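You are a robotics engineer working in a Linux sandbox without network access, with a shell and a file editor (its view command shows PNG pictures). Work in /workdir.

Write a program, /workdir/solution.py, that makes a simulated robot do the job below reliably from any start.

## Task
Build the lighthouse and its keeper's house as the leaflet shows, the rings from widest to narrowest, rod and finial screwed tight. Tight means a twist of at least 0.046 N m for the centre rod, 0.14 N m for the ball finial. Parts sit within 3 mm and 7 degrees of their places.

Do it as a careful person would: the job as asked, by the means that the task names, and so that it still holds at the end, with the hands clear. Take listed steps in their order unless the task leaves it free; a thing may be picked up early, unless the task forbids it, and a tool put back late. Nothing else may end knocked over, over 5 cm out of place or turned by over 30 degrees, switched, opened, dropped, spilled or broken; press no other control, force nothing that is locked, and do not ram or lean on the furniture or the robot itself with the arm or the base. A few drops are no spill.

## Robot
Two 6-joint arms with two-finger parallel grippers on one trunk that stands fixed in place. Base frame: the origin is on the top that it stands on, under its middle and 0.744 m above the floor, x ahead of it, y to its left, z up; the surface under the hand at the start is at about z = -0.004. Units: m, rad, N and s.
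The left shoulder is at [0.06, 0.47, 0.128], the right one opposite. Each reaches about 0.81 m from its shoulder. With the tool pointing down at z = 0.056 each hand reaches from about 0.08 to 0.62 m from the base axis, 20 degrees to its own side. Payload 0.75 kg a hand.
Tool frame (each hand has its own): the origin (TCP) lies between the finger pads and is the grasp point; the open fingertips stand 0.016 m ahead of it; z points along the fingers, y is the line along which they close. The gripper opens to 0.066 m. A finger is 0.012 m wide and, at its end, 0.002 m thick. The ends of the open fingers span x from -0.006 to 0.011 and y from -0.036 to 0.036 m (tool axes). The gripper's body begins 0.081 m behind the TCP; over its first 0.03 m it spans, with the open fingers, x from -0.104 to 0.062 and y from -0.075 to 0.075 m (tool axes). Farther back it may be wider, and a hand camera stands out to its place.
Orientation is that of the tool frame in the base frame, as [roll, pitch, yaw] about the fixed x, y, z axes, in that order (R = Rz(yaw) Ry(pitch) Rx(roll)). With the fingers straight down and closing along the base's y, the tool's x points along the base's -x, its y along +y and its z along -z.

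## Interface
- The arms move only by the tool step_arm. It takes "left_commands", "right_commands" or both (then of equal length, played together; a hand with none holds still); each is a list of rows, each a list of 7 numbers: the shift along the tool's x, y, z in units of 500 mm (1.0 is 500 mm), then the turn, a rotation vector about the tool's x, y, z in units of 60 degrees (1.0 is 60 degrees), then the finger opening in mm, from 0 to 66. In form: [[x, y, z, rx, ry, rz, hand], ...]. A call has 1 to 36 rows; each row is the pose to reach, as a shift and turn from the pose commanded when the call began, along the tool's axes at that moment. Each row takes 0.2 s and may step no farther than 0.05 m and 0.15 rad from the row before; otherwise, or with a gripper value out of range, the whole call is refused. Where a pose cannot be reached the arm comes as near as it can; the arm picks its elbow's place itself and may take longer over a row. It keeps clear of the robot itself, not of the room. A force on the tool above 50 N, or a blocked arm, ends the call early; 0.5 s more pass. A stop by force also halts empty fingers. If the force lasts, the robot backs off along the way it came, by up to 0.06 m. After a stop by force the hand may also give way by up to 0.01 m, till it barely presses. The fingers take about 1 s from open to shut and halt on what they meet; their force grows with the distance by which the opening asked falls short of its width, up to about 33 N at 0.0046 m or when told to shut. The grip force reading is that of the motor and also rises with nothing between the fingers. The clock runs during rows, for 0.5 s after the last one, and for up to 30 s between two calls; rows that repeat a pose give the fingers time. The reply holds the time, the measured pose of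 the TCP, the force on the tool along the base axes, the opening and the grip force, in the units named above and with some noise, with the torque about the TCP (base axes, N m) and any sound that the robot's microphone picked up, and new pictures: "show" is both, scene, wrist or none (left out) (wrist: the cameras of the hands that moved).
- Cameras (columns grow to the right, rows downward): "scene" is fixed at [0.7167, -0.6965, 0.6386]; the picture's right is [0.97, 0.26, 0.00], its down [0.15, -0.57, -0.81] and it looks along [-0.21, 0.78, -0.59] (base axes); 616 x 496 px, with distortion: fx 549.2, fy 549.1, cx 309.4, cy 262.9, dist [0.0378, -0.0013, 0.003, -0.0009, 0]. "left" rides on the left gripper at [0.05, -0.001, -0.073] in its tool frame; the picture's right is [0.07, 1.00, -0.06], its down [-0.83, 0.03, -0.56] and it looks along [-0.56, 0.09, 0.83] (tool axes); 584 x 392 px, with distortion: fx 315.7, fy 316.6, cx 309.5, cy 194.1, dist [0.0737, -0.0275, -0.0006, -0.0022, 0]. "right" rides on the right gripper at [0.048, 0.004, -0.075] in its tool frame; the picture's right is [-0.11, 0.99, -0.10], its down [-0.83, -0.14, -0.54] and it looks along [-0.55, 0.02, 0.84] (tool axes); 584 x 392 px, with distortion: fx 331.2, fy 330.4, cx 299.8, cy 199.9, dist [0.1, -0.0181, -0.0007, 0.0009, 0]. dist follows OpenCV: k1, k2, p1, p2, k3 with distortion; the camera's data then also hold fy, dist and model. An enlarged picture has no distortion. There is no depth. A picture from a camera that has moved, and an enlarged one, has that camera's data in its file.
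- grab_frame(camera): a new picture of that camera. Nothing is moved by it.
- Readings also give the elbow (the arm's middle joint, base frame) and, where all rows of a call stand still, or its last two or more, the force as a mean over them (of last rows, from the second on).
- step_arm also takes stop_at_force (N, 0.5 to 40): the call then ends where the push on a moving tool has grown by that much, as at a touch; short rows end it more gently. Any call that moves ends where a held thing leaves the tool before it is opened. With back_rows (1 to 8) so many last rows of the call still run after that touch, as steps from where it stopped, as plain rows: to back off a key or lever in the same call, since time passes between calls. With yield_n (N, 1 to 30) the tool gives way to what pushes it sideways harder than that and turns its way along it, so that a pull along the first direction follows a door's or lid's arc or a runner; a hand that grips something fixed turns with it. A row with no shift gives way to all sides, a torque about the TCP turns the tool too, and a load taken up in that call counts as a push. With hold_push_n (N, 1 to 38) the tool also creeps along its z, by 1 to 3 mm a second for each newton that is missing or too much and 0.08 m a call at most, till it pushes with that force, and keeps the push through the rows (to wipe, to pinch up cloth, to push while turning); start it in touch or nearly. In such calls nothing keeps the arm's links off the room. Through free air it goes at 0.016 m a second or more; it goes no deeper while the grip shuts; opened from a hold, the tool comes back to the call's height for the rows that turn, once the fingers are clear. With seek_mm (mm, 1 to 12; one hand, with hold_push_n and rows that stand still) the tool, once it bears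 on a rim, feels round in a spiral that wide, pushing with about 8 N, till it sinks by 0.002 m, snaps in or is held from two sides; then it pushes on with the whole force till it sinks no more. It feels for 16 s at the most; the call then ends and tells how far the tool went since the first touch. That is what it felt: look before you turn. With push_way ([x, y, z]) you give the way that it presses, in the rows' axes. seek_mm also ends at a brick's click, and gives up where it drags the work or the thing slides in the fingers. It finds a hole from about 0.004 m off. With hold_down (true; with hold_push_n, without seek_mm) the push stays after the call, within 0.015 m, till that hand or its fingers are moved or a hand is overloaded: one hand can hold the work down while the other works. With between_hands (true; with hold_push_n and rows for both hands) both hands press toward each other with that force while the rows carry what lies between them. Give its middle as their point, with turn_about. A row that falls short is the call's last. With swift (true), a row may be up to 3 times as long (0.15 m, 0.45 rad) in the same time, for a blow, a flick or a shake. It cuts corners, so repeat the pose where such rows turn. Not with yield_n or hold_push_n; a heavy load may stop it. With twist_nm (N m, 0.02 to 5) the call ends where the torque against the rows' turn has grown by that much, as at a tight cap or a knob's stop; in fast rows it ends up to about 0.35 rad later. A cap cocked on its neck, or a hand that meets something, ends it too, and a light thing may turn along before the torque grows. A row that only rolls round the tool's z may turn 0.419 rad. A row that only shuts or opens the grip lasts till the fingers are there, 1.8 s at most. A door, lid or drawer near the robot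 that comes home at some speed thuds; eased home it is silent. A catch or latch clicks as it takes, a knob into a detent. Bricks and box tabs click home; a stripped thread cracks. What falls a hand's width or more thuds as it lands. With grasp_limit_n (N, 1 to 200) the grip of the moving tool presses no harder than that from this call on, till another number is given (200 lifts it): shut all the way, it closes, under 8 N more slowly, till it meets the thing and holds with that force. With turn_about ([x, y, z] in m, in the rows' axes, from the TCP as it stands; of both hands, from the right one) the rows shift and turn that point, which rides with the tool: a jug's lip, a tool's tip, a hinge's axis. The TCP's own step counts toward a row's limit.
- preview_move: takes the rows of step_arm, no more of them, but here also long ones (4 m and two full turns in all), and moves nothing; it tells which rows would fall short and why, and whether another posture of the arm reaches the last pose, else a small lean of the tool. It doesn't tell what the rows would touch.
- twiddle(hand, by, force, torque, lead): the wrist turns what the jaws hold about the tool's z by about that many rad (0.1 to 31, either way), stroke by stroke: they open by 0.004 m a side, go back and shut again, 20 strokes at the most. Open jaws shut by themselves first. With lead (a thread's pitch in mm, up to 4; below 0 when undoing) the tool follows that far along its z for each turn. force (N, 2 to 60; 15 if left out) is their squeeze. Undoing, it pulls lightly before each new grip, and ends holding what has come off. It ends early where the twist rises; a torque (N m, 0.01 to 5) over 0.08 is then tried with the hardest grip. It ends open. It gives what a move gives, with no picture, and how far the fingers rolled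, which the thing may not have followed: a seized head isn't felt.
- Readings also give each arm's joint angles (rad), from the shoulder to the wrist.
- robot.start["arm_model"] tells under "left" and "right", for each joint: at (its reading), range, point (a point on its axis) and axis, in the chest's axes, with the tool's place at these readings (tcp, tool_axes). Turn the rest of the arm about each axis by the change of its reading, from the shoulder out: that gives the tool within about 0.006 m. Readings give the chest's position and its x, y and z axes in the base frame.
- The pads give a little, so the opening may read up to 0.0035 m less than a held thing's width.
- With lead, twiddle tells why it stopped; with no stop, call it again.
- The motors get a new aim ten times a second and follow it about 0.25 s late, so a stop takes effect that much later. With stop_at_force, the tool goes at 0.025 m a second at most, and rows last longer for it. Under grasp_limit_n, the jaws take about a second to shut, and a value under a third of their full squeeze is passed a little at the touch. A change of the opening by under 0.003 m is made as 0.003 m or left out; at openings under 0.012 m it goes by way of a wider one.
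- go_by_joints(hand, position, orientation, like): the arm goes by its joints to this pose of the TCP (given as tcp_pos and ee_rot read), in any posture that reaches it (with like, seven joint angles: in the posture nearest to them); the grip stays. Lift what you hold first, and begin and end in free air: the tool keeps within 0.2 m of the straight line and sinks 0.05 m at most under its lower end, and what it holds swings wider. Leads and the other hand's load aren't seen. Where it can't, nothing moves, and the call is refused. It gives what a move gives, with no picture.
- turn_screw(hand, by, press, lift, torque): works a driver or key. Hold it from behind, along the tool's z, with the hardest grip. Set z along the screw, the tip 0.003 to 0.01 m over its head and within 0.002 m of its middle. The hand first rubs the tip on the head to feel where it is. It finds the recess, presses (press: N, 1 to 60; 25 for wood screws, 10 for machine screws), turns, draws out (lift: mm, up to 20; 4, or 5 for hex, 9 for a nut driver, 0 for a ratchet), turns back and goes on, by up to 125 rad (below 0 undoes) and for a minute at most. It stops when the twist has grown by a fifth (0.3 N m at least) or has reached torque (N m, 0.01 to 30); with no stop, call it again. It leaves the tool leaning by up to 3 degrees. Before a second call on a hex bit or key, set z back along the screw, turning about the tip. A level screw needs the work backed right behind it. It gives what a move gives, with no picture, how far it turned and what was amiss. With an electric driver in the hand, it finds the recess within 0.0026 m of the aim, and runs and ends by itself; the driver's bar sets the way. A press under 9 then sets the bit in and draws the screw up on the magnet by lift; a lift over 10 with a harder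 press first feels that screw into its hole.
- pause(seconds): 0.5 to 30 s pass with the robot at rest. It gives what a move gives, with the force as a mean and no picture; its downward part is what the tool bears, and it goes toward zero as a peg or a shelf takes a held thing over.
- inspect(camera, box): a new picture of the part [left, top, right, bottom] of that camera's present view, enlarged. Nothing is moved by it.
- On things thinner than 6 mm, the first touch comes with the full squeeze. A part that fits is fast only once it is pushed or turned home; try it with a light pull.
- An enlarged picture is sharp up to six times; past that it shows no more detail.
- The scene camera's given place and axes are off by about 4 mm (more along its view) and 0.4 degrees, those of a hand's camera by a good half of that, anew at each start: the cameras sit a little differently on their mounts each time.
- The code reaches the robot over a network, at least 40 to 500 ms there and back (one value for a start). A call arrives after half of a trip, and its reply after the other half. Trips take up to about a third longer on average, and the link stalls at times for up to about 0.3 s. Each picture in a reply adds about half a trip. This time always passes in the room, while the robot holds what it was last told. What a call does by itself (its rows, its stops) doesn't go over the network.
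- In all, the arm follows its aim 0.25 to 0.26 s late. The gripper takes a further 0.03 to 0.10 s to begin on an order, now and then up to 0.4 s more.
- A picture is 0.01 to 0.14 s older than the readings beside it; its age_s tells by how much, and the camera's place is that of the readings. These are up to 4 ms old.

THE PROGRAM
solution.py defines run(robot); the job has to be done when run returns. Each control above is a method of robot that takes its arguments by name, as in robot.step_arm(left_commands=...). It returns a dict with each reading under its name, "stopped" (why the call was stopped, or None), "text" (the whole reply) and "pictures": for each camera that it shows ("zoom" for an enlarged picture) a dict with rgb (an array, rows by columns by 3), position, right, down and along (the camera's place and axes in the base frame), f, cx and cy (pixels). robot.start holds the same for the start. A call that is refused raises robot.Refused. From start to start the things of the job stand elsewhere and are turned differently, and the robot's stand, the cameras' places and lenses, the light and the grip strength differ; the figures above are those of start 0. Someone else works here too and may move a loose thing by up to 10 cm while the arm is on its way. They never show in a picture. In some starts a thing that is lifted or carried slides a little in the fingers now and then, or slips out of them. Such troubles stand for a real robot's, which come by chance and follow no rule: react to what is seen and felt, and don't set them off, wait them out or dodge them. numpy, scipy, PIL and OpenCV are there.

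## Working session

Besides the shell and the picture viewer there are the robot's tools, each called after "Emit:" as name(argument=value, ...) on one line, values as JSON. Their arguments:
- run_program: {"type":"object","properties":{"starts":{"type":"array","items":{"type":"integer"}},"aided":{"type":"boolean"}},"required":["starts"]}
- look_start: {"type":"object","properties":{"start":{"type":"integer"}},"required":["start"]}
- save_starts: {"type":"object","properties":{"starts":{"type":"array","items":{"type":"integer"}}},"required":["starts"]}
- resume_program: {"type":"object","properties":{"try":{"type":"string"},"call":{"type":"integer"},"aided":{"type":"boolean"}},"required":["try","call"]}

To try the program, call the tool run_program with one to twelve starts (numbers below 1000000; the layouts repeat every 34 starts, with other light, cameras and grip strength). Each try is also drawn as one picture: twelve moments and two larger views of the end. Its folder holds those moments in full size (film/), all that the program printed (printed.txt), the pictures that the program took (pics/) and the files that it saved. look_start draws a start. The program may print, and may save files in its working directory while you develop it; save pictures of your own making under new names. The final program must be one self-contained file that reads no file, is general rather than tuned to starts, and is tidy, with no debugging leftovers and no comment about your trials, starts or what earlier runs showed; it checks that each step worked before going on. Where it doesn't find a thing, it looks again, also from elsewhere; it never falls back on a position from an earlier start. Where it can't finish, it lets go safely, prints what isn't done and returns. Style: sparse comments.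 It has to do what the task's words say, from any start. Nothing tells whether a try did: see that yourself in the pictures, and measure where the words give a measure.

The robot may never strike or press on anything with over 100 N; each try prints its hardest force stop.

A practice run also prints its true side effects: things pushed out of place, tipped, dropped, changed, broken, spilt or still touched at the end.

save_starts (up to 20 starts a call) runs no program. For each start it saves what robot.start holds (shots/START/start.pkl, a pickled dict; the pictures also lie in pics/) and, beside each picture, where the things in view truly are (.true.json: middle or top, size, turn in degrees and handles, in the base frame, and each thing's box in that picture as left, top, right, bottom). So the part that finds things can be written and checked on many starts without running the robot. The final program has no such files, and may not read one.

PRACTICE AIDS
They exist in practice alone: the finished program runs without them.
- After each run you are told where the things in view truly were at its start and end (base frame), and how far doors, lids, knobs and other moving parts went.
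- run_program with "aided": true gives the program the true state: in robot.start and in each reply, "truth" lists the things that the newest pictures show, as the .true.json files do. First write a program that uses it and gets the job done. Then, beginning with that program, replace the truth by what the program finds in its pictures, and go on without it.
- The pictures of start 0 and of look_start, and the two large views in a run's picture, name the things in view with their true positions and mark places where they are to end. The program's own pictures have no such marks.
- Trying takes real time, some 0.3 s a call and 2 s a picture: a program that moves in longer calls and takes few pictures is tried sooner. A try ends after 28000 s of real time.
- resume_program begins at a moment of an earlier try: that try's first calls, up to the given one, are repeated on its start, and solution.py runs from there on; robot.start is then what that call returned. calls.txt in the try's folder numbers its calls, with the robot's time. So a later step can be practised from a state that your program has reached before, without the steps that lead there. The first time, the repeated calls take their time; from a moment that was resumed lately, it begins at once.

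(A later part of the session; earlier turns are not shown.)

```bash
cd /workdir && cat src/j_hand.py src/i_find.py
```

```text
SQUEEZE = {'house': 30, 'roof': 30, 'rod': 200, 'gallery': 18, 'lens': 18, 'glazing': 12, 'cap': 18, 'finial': 18}
PERCHED = spread(10, (6, 6, 0))


class Lost(Setback):
    """Things are not where they were thought to be."""

    def __init__(self, *names):
        super().__init__('lost sight of the ' + ' and the '.join(names))
        self.names = list(names)


class Handler(Finder):
    """Picks parts up and puts them down by sight."""

    def calibrate(self, arm):
        """Learn the arm's faults by looking at its own fingers and, from several sides, at the rock."""
        rock, seen = self.things['rock'], 0
        sides = ((0.3, 0, 5), (0.26, 45, 10), (0.22, -45, 10), (0.2, 20, 35), (0.17, -15, 20), (0.36, 25, 15),
                 (0.36, -25, 15), (0.27, 0, 30))
        self.park(arm.other)
        self.look(self.scene, [self.things['leaflet']])
        for q in self.vantages(arm, rock.T[:3, 3], sides):
            if seen < 3 and self.visit(arm, [q]):
                if seen == 1:
                    arm.grip(40.0)
                view = self.overview(arm.camera)
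                seen += bool(self.study(arm.camera, view, rock))
                self.study(arm.camera, view, self.fingers(arm))
                self.study_all(arm.camera, view, [thing for thing in self.things.values() if thing is not rock])
        self.look(self.scene, [self.fingers(arm)], apply(arm.T, np.array(box((-15, 15), (-45, 45), (-25, 16))) * MM))

    def fingers(self, arm):
        return Thing(f'{arm.side} fingers', finger_shape(round(arm.width, 1)), pose(), Scale(MM), arm)

    def witness(self, arm, things, points, cameras=None):
        """Bring an idle hand to where its camera sees the points across the present sight of other cameras."""
        middle, options = points.mean(0), []
        sights = [camera.T[:3, 3] - middle for camera in cameras or [self.scene]]
        for q in self.vantages(arm, middle, box((0.3, 0.24, 0.38), (0, -25, 25, -50, 50), (25, 10, 40))):
            T = arm.true_pose(q) @ arm.camera.value
            across = min(np.sin(angle(T[:3, 3] - middle, sight)) for sight in sights)
            blocks = np.any([part.hides(self.scene.T[:3, 3], points, 10) for part in arm.parts(q, 66)], 0).mean()
            worth = 2 * self.sight(arm.camera, points, things, q) + min(across, 0.8) - 1.5 * blocks
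            options.append((worth - 0.05 * arm.strain(q) - 0.004 * len(options), q))
        self.visit(arm, [q for _, q in sorted(options, key=lambda option: -option[0])])

    def views_of(self, thing, middle):
        """Close pictures of a part from the scene camera and from three other sides."""
        points = middle + np.array(box(*[(-1, 1)] * 3)) * (np.ptp(thing.shape.corners, axis=0).max() / 2 + 8) * MM
        needed = (points + middle) / 2
        if thing.name == 'rod':
            points = needed = thing.point(box((-8, 8), (-8, 8), (-20, 0, ROD_TOP, ROD_TOP + 20)))
        for arm in self.arms:
            self.park(arm)
        spots = [(arm, q, (arm.true_pose(q) @ arm.camera.value)[:3, 3] - middle, seen) for arm in self.arms
                 for q in self.vantages(arm, middle, box((0.17, 0.25, 0.33), range(-60, 61, 20), (0, 15, 30, 42)))
                 for seen in [self.sight(arm.camera, needed, [thing], q)] if seen > 0.4]
        views = [self.snap(self.scene, self.scene.box_around(points, 4))]
        while spots and len(views) < 4:
            spots.sort(key=lambda spot: min(angle(spot[2], view.T[:3, 3] - middle) for view in views)
                       - 2.5 * norm(spot[2]) + 2 * min(spot[3], 0.85))
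            arm, q = spots.pop()[:2]
            self.park(arm.other)
            if self.visit(arm, [q]):
                views.append(self.snap(arm.camera, arm.camera.box_around(points, 4)))
        return views

    def examine(self, thing):
        """Tell on which face a loose part lies, or which way round the rod does."""
        middle = thing.point((thing.shape.corners.min(0) + thing.shape.corners.max(0)) / 2)
        if thing.name == 'rod':
            ways = [(thing.at(T), spread(5, 1), False) for T in (thing.T, thing.place(z=ROD_TOP) @ pose(R=ry(np.pi)))]
        else:
            ways = [(*rest, upset) for upset in (False, True) for way in ways_to_lie(thing.name, upset)
                    for rest in self.laid(thing.name, way, middle[:2])]
        guesses = [SimpleNamespace(model=model, sigma=sigma + spread((0, 0, 2), 2), worth=-self.suspicion(model, upset))
                   for model, sigma, upset in ways]
        views = self.views_of(thing, middle)
        for view in views:
            for guess in guesses:
                fit = track(view, guess.model, np.diag(np.r_[guess.sigma, 0.01] ** 2), list(self.things.values()))
                guess.worth += fit.merit + (0.3 * stud_seen(view, fit.thing) if thing.name == 'rod' else 0)
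            guesses = sorted(guesses, key=lambda guess: -guess.worth)[:max(len(guesses) // 2, 16)]
        best = guesses[0]
        if best.model.T[2, 2] < 0.7 or thing.T[2, 2] < 0.9:
            self.put(thing.name, best.model.T, best.sigma)
        if thing.name in self.handled and best.worth < 0.8 * len(views):
            self.belief.loosen(thing, PERCHED)
        if best.worth < 0.5 * len(views) or not self.regard([thing], thing.point(thing.shape.corners)):
            self.mistaken.append((thing.name, thing.T))
            raise Lost(thing.name)

    def take(self, thing, stance):
        arm = stance.arm
        self.park(arm.other)
        arm.opening = stance.opening
        self.travel(arm, stance.path[-1])
        self.belief.loosen(thing, spread((2, 2, 0), (0, 0, 2)))
        for by in (0.01, 0, 0, 0):
            if not self.look(arm.camera, [thing]):
                self.mistaken += [(thing.name, thing.T)] if by else []
                raise Lost(thing.name)
            self.handled.add(thing.name)
            goal = backed_off(thing.T @ stance.grasp, by)
            q = arm.near(goal)
            least = min(stance.room, 0.006) - 0.004
            if q is None or self.obstacles(arm, [thing]).room(arm, q, stance.opening, fingers=0.005) < least:
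                raise Setback(f'no room to take the {thing.name}')
            if norm(gap(arm.T, goal)[:3]) < 1.3 * MM:
                break
            arm.glide(goal, 0.006)
        if thing.name == 'rod' and norm((thing.T - self.things['rests'].T)[:2, 3]) < 0.02:
            self.put_rests()
        arm.grip(0.0, SQUEEZE.get(thing.name, 25))
        if not -4.5 < arm.width - stance.width < 2:
            raise Lost(thing.name)
        held = inv(arm.T) @ thing.T
        pinched = apply(held, apply(stance.grasp, (1.4 * MM, 0, 6 * MM)) * EZ)
        self.belief.hang(thing, arm, spread((1, 0.5, 1), (2, 3, 2)), arm.T @ shifted(held, -pinched[1] * EY))
        arm.held, arm.stance = thing, stance

    def lift(self, arm):
        lifted = shifted(arm.T, 0.03 * EZ)
        arm.glide(lifted if arm.line(lifted) else backed_off(arm.T, 0.02), 0.008)
        self.check_hold(arm)

    def check_hold(self, arm):
        self.belief.loosen(arm.held, spread((1, 0, 1), (0.5, 2, 0.5)))
        if arm.empty or not (self.look(arm.camera, [arm.held]) or self.look(self.scene, [arm.held])):
            raise Lost(arm.held.name)

    def carry(self, arm, berth):
        """Bring the held part over a berth, as it now sits in the hand; gives the stance."""
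        for _ in range(3):
            sits = arm.held.value
            stance = berth.best(arm, Hold(arm.held.name, inv(sits), arm.width + 1))
            if stance is None:
                raise Setback(f'the {arm.held.name} sits badly in the hand')
            self.travel(arm, stance.path[-1])
            self.check_hold(arm)
            if angle(sits[:3, 2], arm.held.value[:3, 2]) < 4 * DEG and norm((sits - arm.held.value)[:3, 3]) < 6 * MM:
                break
        return stance

    def tool_for(self, arm, target):
        """The nearest tool pose at which the held part is at the target."""
        held = arm.held.T
        if arm.held.name in SQUARE:
            R = min((target[:3, :3] @ rz(a) for a in (0, np.pi)), key=lambda R: norm(R - held[:3, :3]))
        else:
            R = swing(held[:3, 2], target[:3, 2]) @ held[:3, :3]
        return pose(target[:3, 3], R) @ inv(arm.held.value)

    def let_go(self, arm, stance, base, T, sigma):
        thing, arm.held = arm.held, None
        self.belief.hang(thing, base, sigma, T)
        arm.grip((stance or arm.stance).opening)
        if stance:
            arm.glide(arm.true_pose(stance.path[-1]))

    def set_down(self, arm, berth):
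        thing, stance = arm.held, self.carry(arm, berth)
        arm.glide(self.tool_for(arm, shifted(berth.T, 0.008 * EZ)))
        self.regard([thing], thing.point(thing.shape.corners))
        for depth in (0.002, 0.006, 0.01):
            goal = self.tool_for(arm, shifted(berth.T, -depth * EZ))
            arm.glide(goal, 0.003, learn=0)
            if (arm.T - goal)[2, 3] > 2 * MM:
                break
        self.let_go(arm, stance, self.table, thing.T, spread((2, 2, 1), 2))
        if not self.regard([thing], thing.point(thing.shape.corners)):
            raise Lost(thing.name)

    def put_back(self, arm):
        """Leave the held part where it was taken, by sight if that can be done."""
        stance = arm.stance
        try:
            self.set_down(arm, Berth(self, arm.held, stance.site, 0.01, spares=(12,)))
        except Setback:
            if arm.held is None or arm.empty:
                raise
            self.travel(arm, stance.path[-1])
            arm.glide(shifted(arm.true_pose(stance.path[0]), 3 * MM * EZ), 0.004, learn=0)
            self.let_go(arm, stance, self.table, stance.site, spread((5, 5, 1), (2, 2, 6)))


TABLE = np.array(box(np.arange(0.1, 0.8, 0.03), np.arange(-0.63, 0.64, 0.03), (0, 0.1)))


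class Finder(Cell):
    """Finds things anywhere on the table."""

    def __init__(self, robot):
        super().__init__(robot)
        self.handled, self.mistaken = set(), []

    def survey(self, camera, view, names):
        """Look for things all over a view; gives the names of those still missing."""
        if 'mat' not in self.things and self.find(camera, teal_only(view), ['mat']):
            return names
        missing = self.find(camera, view, ['rock']) if 'rock' in names else []
        if 'leaflet' not in self.things:
            self.find_leaflet(camera, view)
        return missing + self.find(camera, view, [name for name in names if name != 'rock'])

    def search(self, names):
        """Look for things with the scene camera, then with the hands' cameras; gives the names still missing."""
        for arm in self.arms:
            self.park(arm)
        view = self.panorama(self.scene, TABLE, 3)
        built = [thing for thing in self.things.values() if thing.name in names and thing.root.name == 'rock']
        there = [thing.name for thing in built if self.study(self.scene, view, thing)]
        names = [name for name in names if name not in there]
        names += self.study_all(self.scene, view, [thing for thing in self.loose() if thing.name not in names + there])
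        return self.scout(self.survey(self.scene, view, self.forget(names)))

    def loose(self):
        return [thing for name, thing in self.things.items() if name in ('rock', *SEATS) and thing.parent is self.table]

    def forget(self, names):
        self.things = {name: thing for name, thing in self.things.items() if name == 'rock' or name not in names}
        return names

    def scout(self, names):
        for x, y in itertools.product((0.58, 0.38), (0.12, 0.38, -0.38, -0.12)):
            arm, spot = self.arms[y < 0], np.array([x, y, 0.0])
            if not names or arm.held or 'leaflet' not in self.things:
                continue
            self.park(arm.other)
            options = self.vantages(arm, spot, box((0.33, 0.42), (0, 30, -30), (-15, 0, 15)))
            if self.visit(arm, options):
                view = self.panorama(arm.camera, TABLE, 2)
                self.study_all(arm.camera, view, [thing for thing in self.things.values() if thing.name not in names])
                names = self.survey(arm.camera, view, names)
        return names

    def vantages(self, arm, point, sides):
        """Clear postures in which a hand's camera sees a point, from sides given as distance, heading and lean."""
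        obstacles = self.obstacles(arm)
        for distance, heading, lean in sides:
            R = hand_axes(heading * DEG + np.arctan2(*(point - arm.chain.shoulder)[1::-1]), lean * DEG)
            T = pose(point - R @ apply(arm.camera.value, distance * unit([0, -0.15, 1])), R)
            postures = [q for q in arm.postures(T) if arm.room(q) > 0.05 and arm.strain(q) < 3
                        and obstacles.room(arm, q, 66) >= 0.03]
            yield from sorted(postures, key=arm.strain)[:1]

    def visit(self, arm, postures):
        """Open a hand and bring it to the first of the postures that it can get to; tells whether there was one."""
        for q in itertools.islice(postures, 4):
            opening, arm.opening = arm.opening, 66.0
            try:
                self.travel(arm, q)
                return True
            except Blocked:
                arm.opening = opening
        return False

    def study_all(self, camera, view, things):
        """Learn from those of the things that are in plain view; gives the names of any that are not there."""
        gone = []
        for thing in things:
            points = thing.point(thing.shape.corners)
            if thing.name in ('rock', *SEATS) and self.sight(camera, points, [thing]) > 0.9:
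                if view.inside(view.project(points)).all() and not self.study(camera, view, thing):
                    gone.append(thing.name)
        return gone

    def find_leaflet(self, camera, view):
        view.T, mat = camera.T, self.things['mat']
        S = np.diag(np.r_[spread((35, 35, 1), (1, 1, 4)), 0.02] ** 2)
        fits = [track(view, self.model('leaflet', mat.place(x=-235) @ pose(R=rz(turn))), S, [])
                for turn in np.arange(-15, 16, 3) * DEG]
        self.put('leaflet', max(fits, key=lambda fit: fit.merit).thing.T, spread((8, 8, 4), 1.5))

    def on_rock(self, P):
        rock = self.things.get('rock')
        return np.zeros(len(P), bool) if rock is None else rock_margin(rock.local(P)) > 0

    def laid(self, name, way, spot):
        """Models that rest over a spot, flat or tipped on the mat's edge, and how unsure their poses are."""
        at = np.r_[spot, 0][None]
        if name == 'mat':
            rests = [(0, spread((8, 8, 0.1), (0.05, 0.05, 1.5)))]
        elif name == 'rock':
            rests = [(MAT, spread((8, 8, 0.3), (0.1, 0.1, 5)))]
        elif self.on_rock(at)[0]:
            rests = [(MAT + ROCK_TOP * self.scale.value, spread((6, 6, 1.5), (5, 5, 6)))]
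        else:
            radius = np.ptp(shape_of(name).corners @ way[:2, :3].T, axis=0).max() / 2 * KIT_SCALE
            outside = self.off_mat(at)[0]
            rests = [(MAT * (outside < radius / 2), spread((6, 6, 0.7), (1.5, 1.5, 6)))]
            rests += [(0.6 * MAT, spread((6, 6, 2.5), (9, 9, 6)))] if -6 * MM < outside < radius + 6 * MM else []
        return [(Thing(name, shape_of(name), shifted(way, np.r_[spot, z]), self.scale, self.table), sigma)
                for z, sigma in rests]

    def sightings(self, camera, view, chart, screens, name, upset, count):
        """Fits of one part to the blobs of its colour."""
        ways, shape = ways_to_lie(name, upset), shape_of(name)
        size = np.ptp(shape.corners, axis=0).max()
        large = size > 100
        footprints = [apply(T, shape.corners * KIT_SCALE)[:, :2] for T in (ways if large else ways[:1])]
        fits, reaches = [], (70, 40) * (name == 'mat') + (20,) * int(large) + (9, 5, 4)
        for spot, contrasts in chart.blobs(TINTS[name], footprints, count // 6 if large else count):
            guesses = []
            if not large:
                height = self.laid(name, ways[0], spot)[0][0].point(shape.corners)[:, 2].mean()
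                spot = view.on_level(view.project(np.r_[spot, chart.level]), min(height, chart.level))[:2]
            for k in np.argsort(-contrasts)[:6] if large else range(len(ways)):
                guess = self.laid(name, ways[k], spot)[0][0]
                _, uv, normal, _ = view.outline(guess, spacing=5.0)
                if len(uv) >= 8:
                    origin = guess.T[:3, 3]
                    pixels = view.f / norm(origin - view.T[:3, 3])
                    shrink = max(2, round(pixels * 1.2 * MM))
                    score = view.match(uv, normal, min(0.4 * size, 20) * MM * pixels, shrink)
                    for cell, value in peaks(score, 2, 3 if large else 1):
                        at = view.on_level(view.project(origin) + (cell - len(score) // 2) * shrink, origin[2])
                        guesses.append((value, k, spot + (at - origin)[:2], len(uv)))
            guesses.sort(key=lambda guess: -guess[0])
            for value, k, at, whole in guesses[:10 if large or len(fits) < 40 else 4]:
                for guess, sigma in self.laid(name, ways[k], at) if value > 0.2 else []:
                    S = self.belief.between(guess, camera) + np.diag(np.r_[sigma, 0.008] ** 2)
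                    fit = Fit(view, guess, S, view.in_front(guess, screens, 10), reaches)
                    fit.sigma = sigma
                    fit.rank = (fit.merit - self.suspicion(fit.thing, upset)
                                + np.interp(contrasts.max(), (0, 0.35, 0.9), (-0.35, 0, 0.1 * (name == 'chimney')))
                                + 0.5 * min(fit.count / whole - 0.5, fit.count / 22 - 1, 0)
                                + 0.1 * (name in ('mat', 'rock', 'gallery')))
                    fit.rank += 0.15 * stud_seen(view, fit.thing) if name == 'rod' else 0
                    fits.append(fit)
        return fits

    def suspicion(self, thing, upset):
        """Parts are seldom upset before they are handled, or far off the mat; a sighting may have proved false."""
        false = sum(name == thing.name and norm((T - thing.T)[:3, 3]) < 0.025 and T[:3, 2] @ thing.T[:3, 2] > 0.7
                    for name, T in self.mistaken)
        beyond = (inv(self.things.get('mat', thing).T) @ thing.T)[0, 3] - 0.18
        return 0.12 * false + upset * (0.02 if thing.name in (*self.handled, *SMALL) else 0.13) + 3 * max(beyond, 0)

    def near_mat(self, P, within):
        reach = np.min([np.linalg.norm(P - arm.chain.shoulder, axis=1) for arm in self.arms], axis=0)
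        return (self.off_mat(P) < within) & (reach < 0.83)

    def charts(self, view, screens, names):
        level = self.table.T[2, 3]
        if names == ['mat']:
            yield Chart(view, level + MAT, screens, lambda P: P[:, 0] > 0)
            return
        yield Chart(view, level + 0.018, screens, lambda P: self.near_mat(P, 0.16 if len(names) > 4 else 0.3))
        if len(names) <= 4 and names != ['rock']:
            yield Chart(view, level + 0.035, [thing for thing in screens if thing.name != 'rock'], self.on_rock)

    def find(self, camera, view, names):
        """Take on the plainest sightings first; gives the names of the things still missing."""
        names = list(names)
        for count, upsets, least in ((12, [False], 0.8), (30, [False, True], 0.64)):
            if not names:
                break
            view.T = camera.T
            screens = [thing for thing in self.screens(camera) if not {thing.name, thing.root.name} & {*names, 'mat'}]
            fits = [fit for chart in self.charts(view, screens, names) for name in names for upset in upsets
                    for fit in self.sightings(camera, view, chart, screens, name, upset, count)]
            # The finial's plain outline fits the lens too, so it has the last choice.
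            for fit in sorted(fits, key=lambda fit: 0.15 * (fit.thing.name == 'finial') - fit.rank):
                middle = fit.thing.point(fit.thing.shape.corners.mean(0))[None]
                if fit.thing.name in names and fit.rank > least:
                    if all(other.distance(middle)[0] > 2 * MM for other in screens):
                        names.remove(fit.thing.name)
                        screens.append(self.adopt(camera, view, fit))
        return names

    def adopt(self, camera, view, fit):
        found, since = fit.thing, camera.T @ inv(view.T)
        thing = self.put(found.name, since @ fit.prior, fit.sigma)
        self.belief.learn(thing, camera, found.at(since @ found.T), fit.info)
        if thing.name == 'rod' and 'rests' not in self.things:
            self.put_rests()
        return thing

    def put_rests(self):
        rod = self.things['rod'].T
        self.put('rests', pose((*rod[:2, 3], self.table.T[2, 3] + MAT), rz(np.arctan2(rod[1, 2], rod[0, 2]))),
                 spread(1, 1))
```

```bash
cd /workdir && cat src/g_cell.py src/k_fit.py
```

```text
IN_HAND = spread((3, 0.3, 3), (1, 7, 1))


class Blocked(Setback):
    """No clear way leads to a posture."""


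class Cell:
    """The robot and what stands before it: looking, and moving clear of things."""

    def __init__(self, robot):
        self.robot, self.belief = robot, Belief()
        self.arms = [Arm(robot, side, self.belief) for side in ('left', 'right')]
        self.arms[0].other, self.arms[1].other = self.arms[::-1]
        picture = robot.start['pictures']['scene']
        self.scene = self.belief.doubt(Camera('scene', picture, camera_pose(picture)), spread(7, 0.55))
        self.scale = self.belief.doubt(Scale(KIT_SCALE), [0.035])
        self.table = self.belief.doubt(Frame(pose(-MAT * EZ)), spread((0.01, 0.01, 6), (0.1, 0.1, 0.001)))
        self.things = {}
        self.random = np.random.default_rng(0)

    def model(self, name, T):
        return Thing(name, shape_of(name), T, Scale(MM) if name == 'leaflet' else self.scale)

    def put(self, name, T, sigma, parent=None):
        if name not in self.things:
            self.things[name] = self.model(name, T)
        self.belief.hang(self.things[name], parent or self.table, sigma, T)
        return self.things[name]

    def off_mat(self, P):
        """How far outside the mat's outline each point lies."""
        mat = self.things['mat']
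        return (abs(mat.local(P)[:, :2]) - mat.shape.corners[:, :2].max(0)).max(1) * mat.scale.value

    def screens(self, camera):
        """Whatever may hide a thing from this camera."""
        parts = [part for arm in self.arms for part in arm.parts()[:1 if arm.camera is camera else 4]]
        return parts + list(self.things.values())

    def snap(self, camera, box):
        return View(self.robot.inspect(camera=camera.name, box=box)['pictures']['zoom'], camera.T)

    def overview(self, camera):
        return self.snap(camera, [0, 0, *camera.size.tolist()])

    def panorama(self, camera, points, tiles):
        """Enlarged pictures of all the tiles that hold some of the points, joined into one view."""
        uv = camera.pixels(points)
        size = camera.size * min(1, 1.08 / tiles)
        corners = itertools.product(*(np.linspace(0, camera.size[k] - size[k], tiles) for k in (0, 1)))
        views = [self.snap(camera, [int(round(v)) for v in (*low, *(low + size))]) for low in map(np.array, corners)
                 if ((uv >= low) & (uv <= low + size)).all(1).any()]
        return joined(views)

    def look(self, camera, things, points=None, settled=()):
        """Take a picture of the things and learn from it; gives the fit of each thing that was found."""
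        points = np.vstack([thing.point(thing.shape.corners) for thing in things]) if points is None else points
        doubt = max(np.sqrt(np.trace(self.belief.between(thing, camera)[:3, :3])) for thing in things)
        away = np.linalg.norm(points - camera.T[:3, 3], axis=1).min()
        view = self.snap(camera, camera.box_around(points, (2 * doubt + 4 * MM) / away * camera.f))
        screens, roots, found = self.screens(camera), {thing.root for thing in things}, {}
        marks = [thing for thing in self.things.values() if thing.name in SQUARE and thing.root in roots]
        shown = {thing: len(view.outline(thing, view.in_front(thing, screens, 0))[0]) for thing in things + marks}
        for thing in sorted(shown, key=shown.get, reverse=True):
            if thing in things or shown[thing] > 40 and not any(other.shape.lines for other in found):
                fit = self.study(camera, view, thing, thing.root not in [other.root for other in (*found, *settled)])
                if fit:
                    found[thing] = fit
        return found

    def study(self, camera, view, thing, unsure=True):
        """Fit a thing where it is expected or, if that fits badly, as if it had been nudged."""
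        view.T, screens = camera.T, self.screens(camera)
        fit = track(view, thing, self.belief.between(thing, camera), screens)
        loose = thing.root
        if unsure and fit.merit < 0.75 and fit.count >= 12 and loose.span is not None:
            sure = self.belief.cov.copy()
            self.belief.loosen(loose, spread((7, 7, 0), (0, 0, 5)) if loose.parent is self.table else IN_HAND)
            second = track(view, thing, self.belief.between(thing, camera), screens)
            if second.merit > max(fit.merit + 0.15, 0.62) and second.count >= 20:
                fit = second
            else:
                self.belief.cov = sure
        if fit.share > 0.5 and fit.surprise < 30 and fit.count >= 12:
            self.belief.learn(thing, camera, fit.thing, fit.info)
            return fit

    def sight(self, camera, points, things, q=None, opening=66):
        """The share of the points that nothing but the things hides from a camera, now or in another posture."""
        T, screens = camera.T, self.screens(camera)
        if q is not None:
            fingers = camera.parent.parts(q, opening)[0]
            T, screens = fingers.T @ camera.value, [fingers if one.name == fingers.name else one for one in screens]
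        free = camera.sees(points, T)
        for screen in screens:
            if screen not in things and screen.name != 'mat' and free.any():
                free &= ~screen.hides(T[:3, 3], points + unit(T[:3, 3] - points) * 4 * MM, 0)
        return free.mean()

    def regard(self, things, points):
        """Look at some things with each camera that has the points in sight; gives the cameras that found each."""
        cameras, settled, found = [self.scene] + [arm.camera for arm in self.arms], [], {}
        for camera in sorted(cameras, key=lambda camera: -norm(camera.T[:3, 3] - points[0])):
            if self.sight(camera, points, things) > 0.3:
                for thing, fit in self.look(camera, things, points, settled).items():
                    found.setdefault(thing, set()).add(camera)
                    settled += [thing] if thing.shape.lines and fit.merit > 0.8 and fit.count > 80 else []
        return found

    def level(self, P):
        """The height of the mat or the table under each point."""
        return self.table.T[2, 3] + MAT * (self.off_mat(P) < 3 * MM if 'mat' in self.things else 1)

    def obstacles(self, arm, without=(), arms=True):
        things = [thing for thing in self.things.values()
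                  if thing is not arm.held and thing not in without and thing.name != 'mat']
        parts = arm.other.parts(opening=66) if arms else []
        return Obstacles(things + parts + [arm.other.trunk], self.level, wary=parts)

    def clear_way(self, arm, goal):
        """Postures by way of which the arm gets to another one, clear of all things."""
        obstacles = self.obstacles(arm)

        def room(q):
            return obstacles.room(arm, q, max(arm.width, arm.opening), arm.held)

        start, ends = arm.q, (min(room(arm.q), 0.03), min(room(goal), 0.03))

        def clear(a, b, margin=0.028):
            return all(room(q) > min(margin, ends[0] - 0.002 + 1.4 * margin * norm(q - start),
                                     ends[1] - 0.002 + 1.4 * margin * norm(q - goal))
                       for q in self.random.permutation(arm.between(a, b)))

        def raised(q, by):
            return q - np.array([0, by, 0, 0, -0.6 * by * np.sign(q[4]), 0])

        for by, at in [(0, [])] + list(itertools.product((0.12, 0.25, 0.45), ([start], [goal], [start, goal]))):
            way = [start] + [raised(q, by) for q in at] + [goal]
            if all(arm.room(q) > -0.03 for q in way[1:-1]) and all(map(clear, way, way[1:])):
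                return way
        trees = [[start]], [[goal]]
        for attempt in range(900):
            side, margin = attempt % 2, np.interp(attempt, (150, 700), (0.028, 0.016))
            way = trees[side][self.random.integers(len(trees[side]))]
            q = raised(way[-1], self.random.uniform(0, 0.3)) + self.random.normal(0, self.random.uniform(0, 0.25), 6)
            ahead = (abs(arm.true_pose(q)[:3, 3] - (0.42, 0, 0.25)) < (0.3, 0.62, 0.3)).all()
            if ahead and arm.room(q) > -0.03 and clear(way[-1], q, margin):
                trees[side].append(way + [q])
                rest = trees[1 - side][-1]
                if clear(q, rest[-1], margin):
                    way = (way + [q] + rest[::-1])[::1 - 2 * side]
                    for k in range(len(way) - 2, 0, -1):
                        if clear(way[k - 1], way[k + 1], margin):
                            del way[k]
                    return way
        raise Blocked(f'no clear way for the {arm.side} arm')

    def travel(self, arm, goal):
        way = self.clear_way(arm, goal)
        path = np.vstack([arm.q, *map(arm.between, way, way[1:])])
        n = int(len(path) * 0.75) + 3
        at = (1 - np.cos(np.arange(1, n + 1) / n * np.pi)) / 2 * (len(path) - 1)
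        arm.follow([*np.column_stack([np.interp(at, np.arange(len(path)), joint) for joint in path.T]), goal])
        if arm.adrift or norm(gap(arm.reading, arm.chain.fk(goal)) / spread(8, 3)) > 1:
            arm.jump(goal + arm.band(goal).mean(0))

    def withdraw(self, arm):
        """Back a hand out of whatever it is close to."""
        obstacles = self.obstacles(arm)
        paths = [arm.line(shifted(arm.T, up * EZ - back * arm.T[:3, 2]), 0.006)
                 for up, back in ((0.03, 0.03), (0.04, 0), (0.01, 0.04), (0, 0.04), (0.015, 0))]
        paths = list(filter(None, paths)) or [[arm.q - (0, by, -by, 0, 0, 0) for by in np.linspace(0.02, 0.16, 8)]]
        arm.follow(max(paths, key=lambda path: np.mean([obstacles.room(arm, q, arm.width, arm.held) for q in path])))

    def parked(self, arm):
        return arm.postures(pose((0.28, np.sign(arm.chain.shoulder[1]) * 0.52, 0.32), hand_axes(0, 0.3)))[0]

    def park(self, arm):
        if norm(arm.q - self.parked(arm)) > 0.2:
            self.travel(arm, self.parked(arm))


class Obstacles:
    """Points on all that an arm must keep clear of, and the level under it."""

    def __init__(self, things, level, within=0.035, wary=()):
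        self.points = np.vstack([thing.point(thing.shape.skin) for thing in things])
        self.margins = np.concatenate([np.full(len(thing.shape.skin), 0.012 * (thing in wary)) for thing in things])
        self.level, self.within = level, within

    def gap_to(self, thing, sunk=0.0):
        corners = thing.point(thing.shape.corners)
        near = ((self.points > corners.min(0) - self.within) & (self.points < corners.max(0) + self.within)).all(1)
        height = (corners[:, 2] - self.level(corners)).min() + sunk
        return (thing.distance(self.points[near]) - self.margins[near]).min(initial=min(self.within, height))

    def room(self, arm, q, opening, load=None, fingers=0.0):
        """The least clearance in a posture; so much more is granted to the fingers."""
        parts = arm.parts(q, opening)
        gaps = [self.gap_to(part, more) + more for part, more in zip(parts, (fingers, 0, -0.004, -0.004))]
        if load:
            gaps.append(self.gap_to(load.at(parts[0].T @ load.value)))
        if norm(parts[0].T[:3, 3] - arm.chain.shoulder) < 0.36:
            palm = parts[1].point(PALM.corners)
            gaps += [arm.trunk.distance(palm).min() - 0.036, parts[3].distance(palm).min() - 0.06]
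        return min(gaps)


# slack: how far past its seen height a part is run down lightly; light, hard: the least run with each grip, as heights
# can be misjudged; stops: half of a hard stroke; firm: a twist that counts (N m).
THREADS = {'rod': SimpleNamespace(slack=0.2 * MM, light=5 * MM, hard=8.5 * MM, stops=5, firm=0.06),
           'finial': SimpleNamespace(slack=-0.7 * MM, light=4 * MM, hard=7 * MM, stops=3, firm=0.1)}


class Fitter(Handler):
    """Fits parts on their pegs, on the rod and on the threads."""
    run_down = 0.0

    def seat(self, name, height=0.0):
        base, at, _ = SEATS[name]
        return self.things[base].place(*at) @ pose(height * EZ)

    def run_of(self, name):
        return SEATS[name][2] * self.scale.value

    def berth(self, thing):
        name = thing.name
        return Berth(self, thing, self.seat(name), self.run_of(name) + 4 * MM, name in RINGS, (8,))

    def offset(self, thing):
        return (inv(self.seat(thing.name)) @ thing.T)[:3, 3]

    def around(self, name, low, high):
        return apply(self.seat(name), box((-0.025, 0, 0.025), (-0.025, 0, 0.025), np.linspace(low, high, 3)))

    def company(self, thing, points):
        """A part, the rock, and what is built near some points."""
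        return [other for other in self.things.values() if other is thing or other.name == 'rock'
                or other.root.name == 'rock' and other.distance(points).min() < 0.03]

    def watch(self, thing, points, touched=True):
        """Look at a part and what it goes on, which a touch may have shifted; gives the cameras that found both."""
        rock = self.things['rock']
        self.belief.loosen(rock, spread((2, 2, 0), (0, 0, 1.2)) * (1 if touched else 0.1))
        self.belief.loosen(thing, spread(0.3, 0.4))
        found = self.regard(self.company(thing, points), points)
        if thing not in found or len(found) < 2:
            raise Lost('rock' if thing in found else thing.name)
        return found.pop(thing) & set.union(*found.values())

    def watch_held(self, arm, points, touched=True):
        """Watch the held part; a single line of sight leaves its depth open, so then look across that too."""
        thing, middle = arm.held, points.mean(0)
        cameras = self.watch(thing, points, touched)
        pairs = itertools.combinations([camera.T[:3, 3] - middle for camera in cameras], 2)
        if thing.name in PEGGED + SCREWED and all(np.sin(angle(*pair)) < 0.25 for pair in pairs):
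            self.witness(arm.other, self.company(thing, points), points, cameras | {arm.other.camera})
            self.watch(thing, points, False)

    def thread(self, arm, depth, enough, within):
        """Line the held part up over its peg or rod, lower it by a depth, and see that it went on by enough."""
        thing = arm.held
        name, run = thing.name, self.run_of(thing.name)
        points = self.around(name, max(run - 0.025, 0.003), run + 0.03)
        self.witness(arm.other, self.company(thing, points), points)
        self.watch(thing, np.vstack([points, thing.point(thing.shape.corners.clip(None, 30))]), False)
        bias = np.zeros(3)
        for attempt in range(5):
            self.line_up(arm, bias + (run + 3 * MM) * EZ, points, within, attempt > 0)
            for _ in range(2):
                arm.glide(self.tool_for(arm, self.seat(name, max(run - depth, 0)) @ pose(bias)), 0.003, learn=0)
                self.watch_held(arm, points)
                if self.engaged(thing, enough - 0.7 * MM * (attempt > 1)):
                    return
                bias = (0.5 * bias - self.offset(thing) * (0.6, 0.6, 0)).clip(-1.2 * MM, 1.2 * MM)
                if norm(self.offset(thing)[:2]) > 3 * MM:
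                    break
            arm.glide(shifted(arm.T, 0.006 * EZ), 0.004, learn=0)
        raise Setback(f'the {name} does not go on')

    def line_up(self, arm, offset, points, within, touched):
        thing, lead = arm.held, np.zeros(3)
        for k in range(5):
            goal = self.tool_for(arm, self.seat(thing.name) @ pose(offset))
            arm.glide(shifted(goal, lead), 0.006)
            lead += 0.35 * (k > 0) * (goal - arm.T)[:3, 3].clip(-2 * MM, 2 * MM)
            self.watch_held(arm, points, touched or self.offset(thing)[2] < offset[2] - 1.5 * MM)
            if norm((self.offset(thing) - offset)[:2]) < within:
                return

    def press_home(self, arm):
        thing, points = arm.held, self.around(arm.held.name, 0.003, 0.03)
        arm.glide(self.tool_for(arm, self.seat(thing.name)), 0.003, learn=0)
        for force in (6, 12, 20, 28, 34):
            before = self.offset(thing)[2]
            if force == 20:
                arm.grip(0.0, 200)
            arm.press(force)
            slid = -self.offset(thing)[2]
            if slid > 1 * MM:
                self.belief.hang(thing, arm, IN_HAND, shifted(thing.T, slid * EZ))
            self.watch(thing, points)
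            if force > 6 and before - 0.5 * MM < self.offset(thing)[2] < 1.2 * MM:
                return

    def engaged(self, thing, depth=3 * MM):
        offset = self.offset(thing)
        return norm(offset[:2]) < 4 * MM and offset[2] < self.run_of(thing.name) - depth

    def fit(self, arm):
        name, self.run_down = arm.held.name, 0.0
        stance = self.carry(arm, self.berth(arm.held))
        if name in PEGGED + SCREWED:
            self.thread(arm, 5.5 * MM, 2.5 * MM, 0.7 * MM)
            if name in PEGGED:
                self.press_home(arm)
        else:
            self.thread(arm, 23 * MM, 15 * MM, (2 if name == 'glazing' else 1.2) * MM)
            arm.glide(self.tool_for(arm, self.seat(name, stance.drop)), 0.007, learn=0)
        self.release(arm, stance)

    def release(self, arm, stance=None):
        """Let go of a part that is on its peg or on the rod."""
        name = arm.held.name
        height = max(self.offset(arm.held)[2], 0.1 * MM) * (name in PEGGED + SCREWED)
        self.let_go(arm, stance, self.things[SEATS[name][0]], self.seat(name, height),
                    spread((0.4, 0.4, 2) if height else (1, 1, 3), 1.5))

    def sits(self, thing, height=2.2 * MM):
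        self.watch(thing, np.vstack([self.around(thing.name, 0.003, 0.03), thing.point(thing.shape.corners)]))
        offset, seat = self.offset(thing), self.seat(thing.name)
        turn = abs(wrap(2 * yaw_of(inv(seat) @ thing.T))) / 2 * (thing.name in SQUARE)
        tilt = angle(thing.T[:3, 2], seat[:3, 2])
        return norm(offset[:2]) < 2.2 * MM and offset[2] < height and max(tilt, turn) < 5 * DEG

    def reseat(self, thing):
        """Take hold again of a part that is not home, and bring it home."""
        here = Berth(self, thing, thing.T)
        stance = transfer(self, here, here)[1]
        if stance is None:
            raise Setback(f'no room to take the {thing.name}')
        arm = stance.arm
        self.take(thing, stance)
        self.witness(arm.other, [thing], thing.point(thing.shape.corners))
        if thing.name in PEGGED:
            self.press_home(arm)
        else:
            for _ in range(2):
                height = self.offset(thing)[2]
                arm.glide(self.tool_for(arm, self.seat(thing.name, max(height - 5 * MM, 0))), 0.003, learn=0)
                self.watch(thing, thing.point(thing.shape.corners))
        self.release(arm, stance)

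    def hold_rock(self, brace):
        arm, rock = brace.arm, self.things['rock']
        tool, arm.opening = inv(rock.T) @ brace.site @ brace.grasp, brace.opening
        self.travel(arm, brace.path[-1])
        for height in (0.006, -0.001):
            self.look(arm.camera, [thing for thing in self.things.values() if thing.root is rock])
            arm.glide(shifted(rock.T @ tool, height * EZ), 0.004, learn=0)
        arm.bear_down(12)
        if (rock.T @ tool - arm.T)[2, 3] > 7 * MM:
            raise Setback('the hand slid off the rock')

    def screw(self, thing):
        """Run a part down its thread in wide, light strokes, then tighten it in short ones with the hardest grip."""
        thread, height = THREADS[thing.name], max(self.offset(thing)[2], 0)
        home = self.run_down + height + thread.slack
        turner, twists, tight = Turner(self, thing), [], False
        while self.run_down < max(home * (height > 1.5 * MM), thread.light):
            turner.stroke(len(turner.grasps), 10)
        turner.feel_friction(thread.stops)
        while not tight and self.run_down < max(home + 2.2 * MM, thread.hard):
            twists.append(turner.stroke(thread.stops, 200))
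            tight = sum(twist for twist in twists[-6:] if twist > thread.firm) > 6 * thread.firm
        turner.leave()
        print(f'The {thing.name} has had {self.run_down / PITCH:.1f} turns, '
              f'the last with twists of {np.round(twists[-6:], 2).tolist()} N m.')
        self.belief.loosen(thing, spread((0, 0, 2), 0))
        if not self.sits(thing, (2.5 if tight else 1.2) * MM):
            raise Setback(f'the {thing.name} is not screwed home')


class Turner:
    """Turns an upright part clockwise, stroke by stroke: one hand swings round it, the other holds the rock down."""

    def __init__(self, cell, thing):
        self.cell, self.thing, self.friction = cell, thing, []
        floor, depth = (ROD_TOP * cell.scale.value / MM - 22, 7) if thing.name == 'rod' else (2.2, 9.5)
        self.opening, self.foot = HOLDS[thing.name][2] + 14, cell.around(thing.name, 0.003, 0.03)
        self.head = np.array(box((-12, 12), (-12, 12), (floor - 20, floor + 30))) * MM
        self.arm, stops, self.brace = widest_swing(cell, thing, floor, depth, self.opening, self.foot)
        arm, self.grasps = self.arm, [stop.grasp for stop in stops]
        edge = min(6, (len(stops) - 1) // 2)
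        self.at = self.home = min(range(edge, len(stops) - edge), key=lambda k: abs(stops[k].q[5]))
        tool, q = thing.T @ self.grasps[self.home], stops[self.home].q
        entries = [arm.near(T, q) for by in (0.025, 0.015)
                   for T in (backed_off(tool, by), tool @ pose(-1.6 * by * EZ), shifted(tool, 1.6 * by * EZ))]
        self.entry = next((entry for entry in entries if entry is not None), q - (0, 0.08, 0, 0, 0, 0))
        cell.park(arm)
        if self.brace:
            cell.hold_rock(self.brace)
        else:
            cell.park(arm.other)
        arm.opening = self.opening
        cell.travel(arm, self.entry)
        cell.watch(thing, self.foot)
        self.peer()
        arm.glide(thing.T @ self.grasps[self.home], 0.006)
        self.peer()

    def peer(self):
        cell, thing, points = self.cell, self.thing, apply(self.thing.T, self.head)
        cell.belief.loosen(thing.root, spread((0.7, 0.7, 0), 0))
        cell.belief.loosen(thing, spread((0, 0, 0.12), 0))
        if not cell.look(self.arm.camera, cell.company(thing, points), points):
            cell.watch(thing, self.foot)

    def sweep(self, to, sink=0.0):
        """Swing towards a stop, as far as there is room."""
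        arm, path, first, way = self.arm, [self.arm.q], self.at, 1 if to >= self.at else -1
        obstacles = self.cell.obstacles(arm, [self.thing])
        for k in range(first, int(np.clip(to, 0, len(self.grasps) - 1)) + way, way):
            q = arm.near(shifted(self.thing.T @ self.grasps[k], -sink * EZ), path[-1])
            if k != first and (k - self.home) * way > 0:
                if q is None or arm.room(q) < 0.08 or obstacles.room(arm, q, self.opening, fingers=0.02) < 0.01:
                    break
            if q is not None:
                path.append(q)
                self.at = k
        if len(path) < 2:
            raise Setback(f'the {self.thing.name} has moved out of reach')
        arm.follow(path[1:] + path[-1:], learn=0)

    def feel_friction(self, stops):
        """Note the torque that an empty stroke reads."""
        self.sweep(self.home - stops)
        self.friction = []
        for to in (self.home, self.home + stops):
            self.sweep(to)
            self.friction.append(self.arm.torque[2])
        self.peer()

    def stroke(self, stops, squeeze):
        """Turn the part over so many stops on each side of the middle; gives the twist at the end."""
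        arm, thing = self.arm, self.thing
        self.sweep(self.home - stops - 1)
        self.peer()
        self.sweep(self.at + 1)
        self.friction.append(arm.torque[2])
        arm.grip(0.0, squeeze)
        if arm.empty:
            raise Lost(thing.name)
        first = self.at
        self.sweep(self.home + stops, 0.6 * MM)
        twist = arm.torque[2] - np.quantile(self.friction, 0.6)
        arm.grip(self.opening)
        run = max(self.at - first, 1) * SWING_STEP / (2 * np.pi) * PITCH
        self.cell.run_down += run
        thing.value = shifted(thing.value, -np.clip(self.cell.offset(thing)[2], 0, run) * EZ)
        self.peer()
        return twist

    def leave(self):
        self.sweep(self.home)
        self.arm.follow(list(np.linspace(self.arm.q, self.entry, 6)[1:]))
        if self.brace:
            self.brace.arm.glide(self.brace.arm.true_pose(self.brace.path[-1]), 0.006, learn=0)
```

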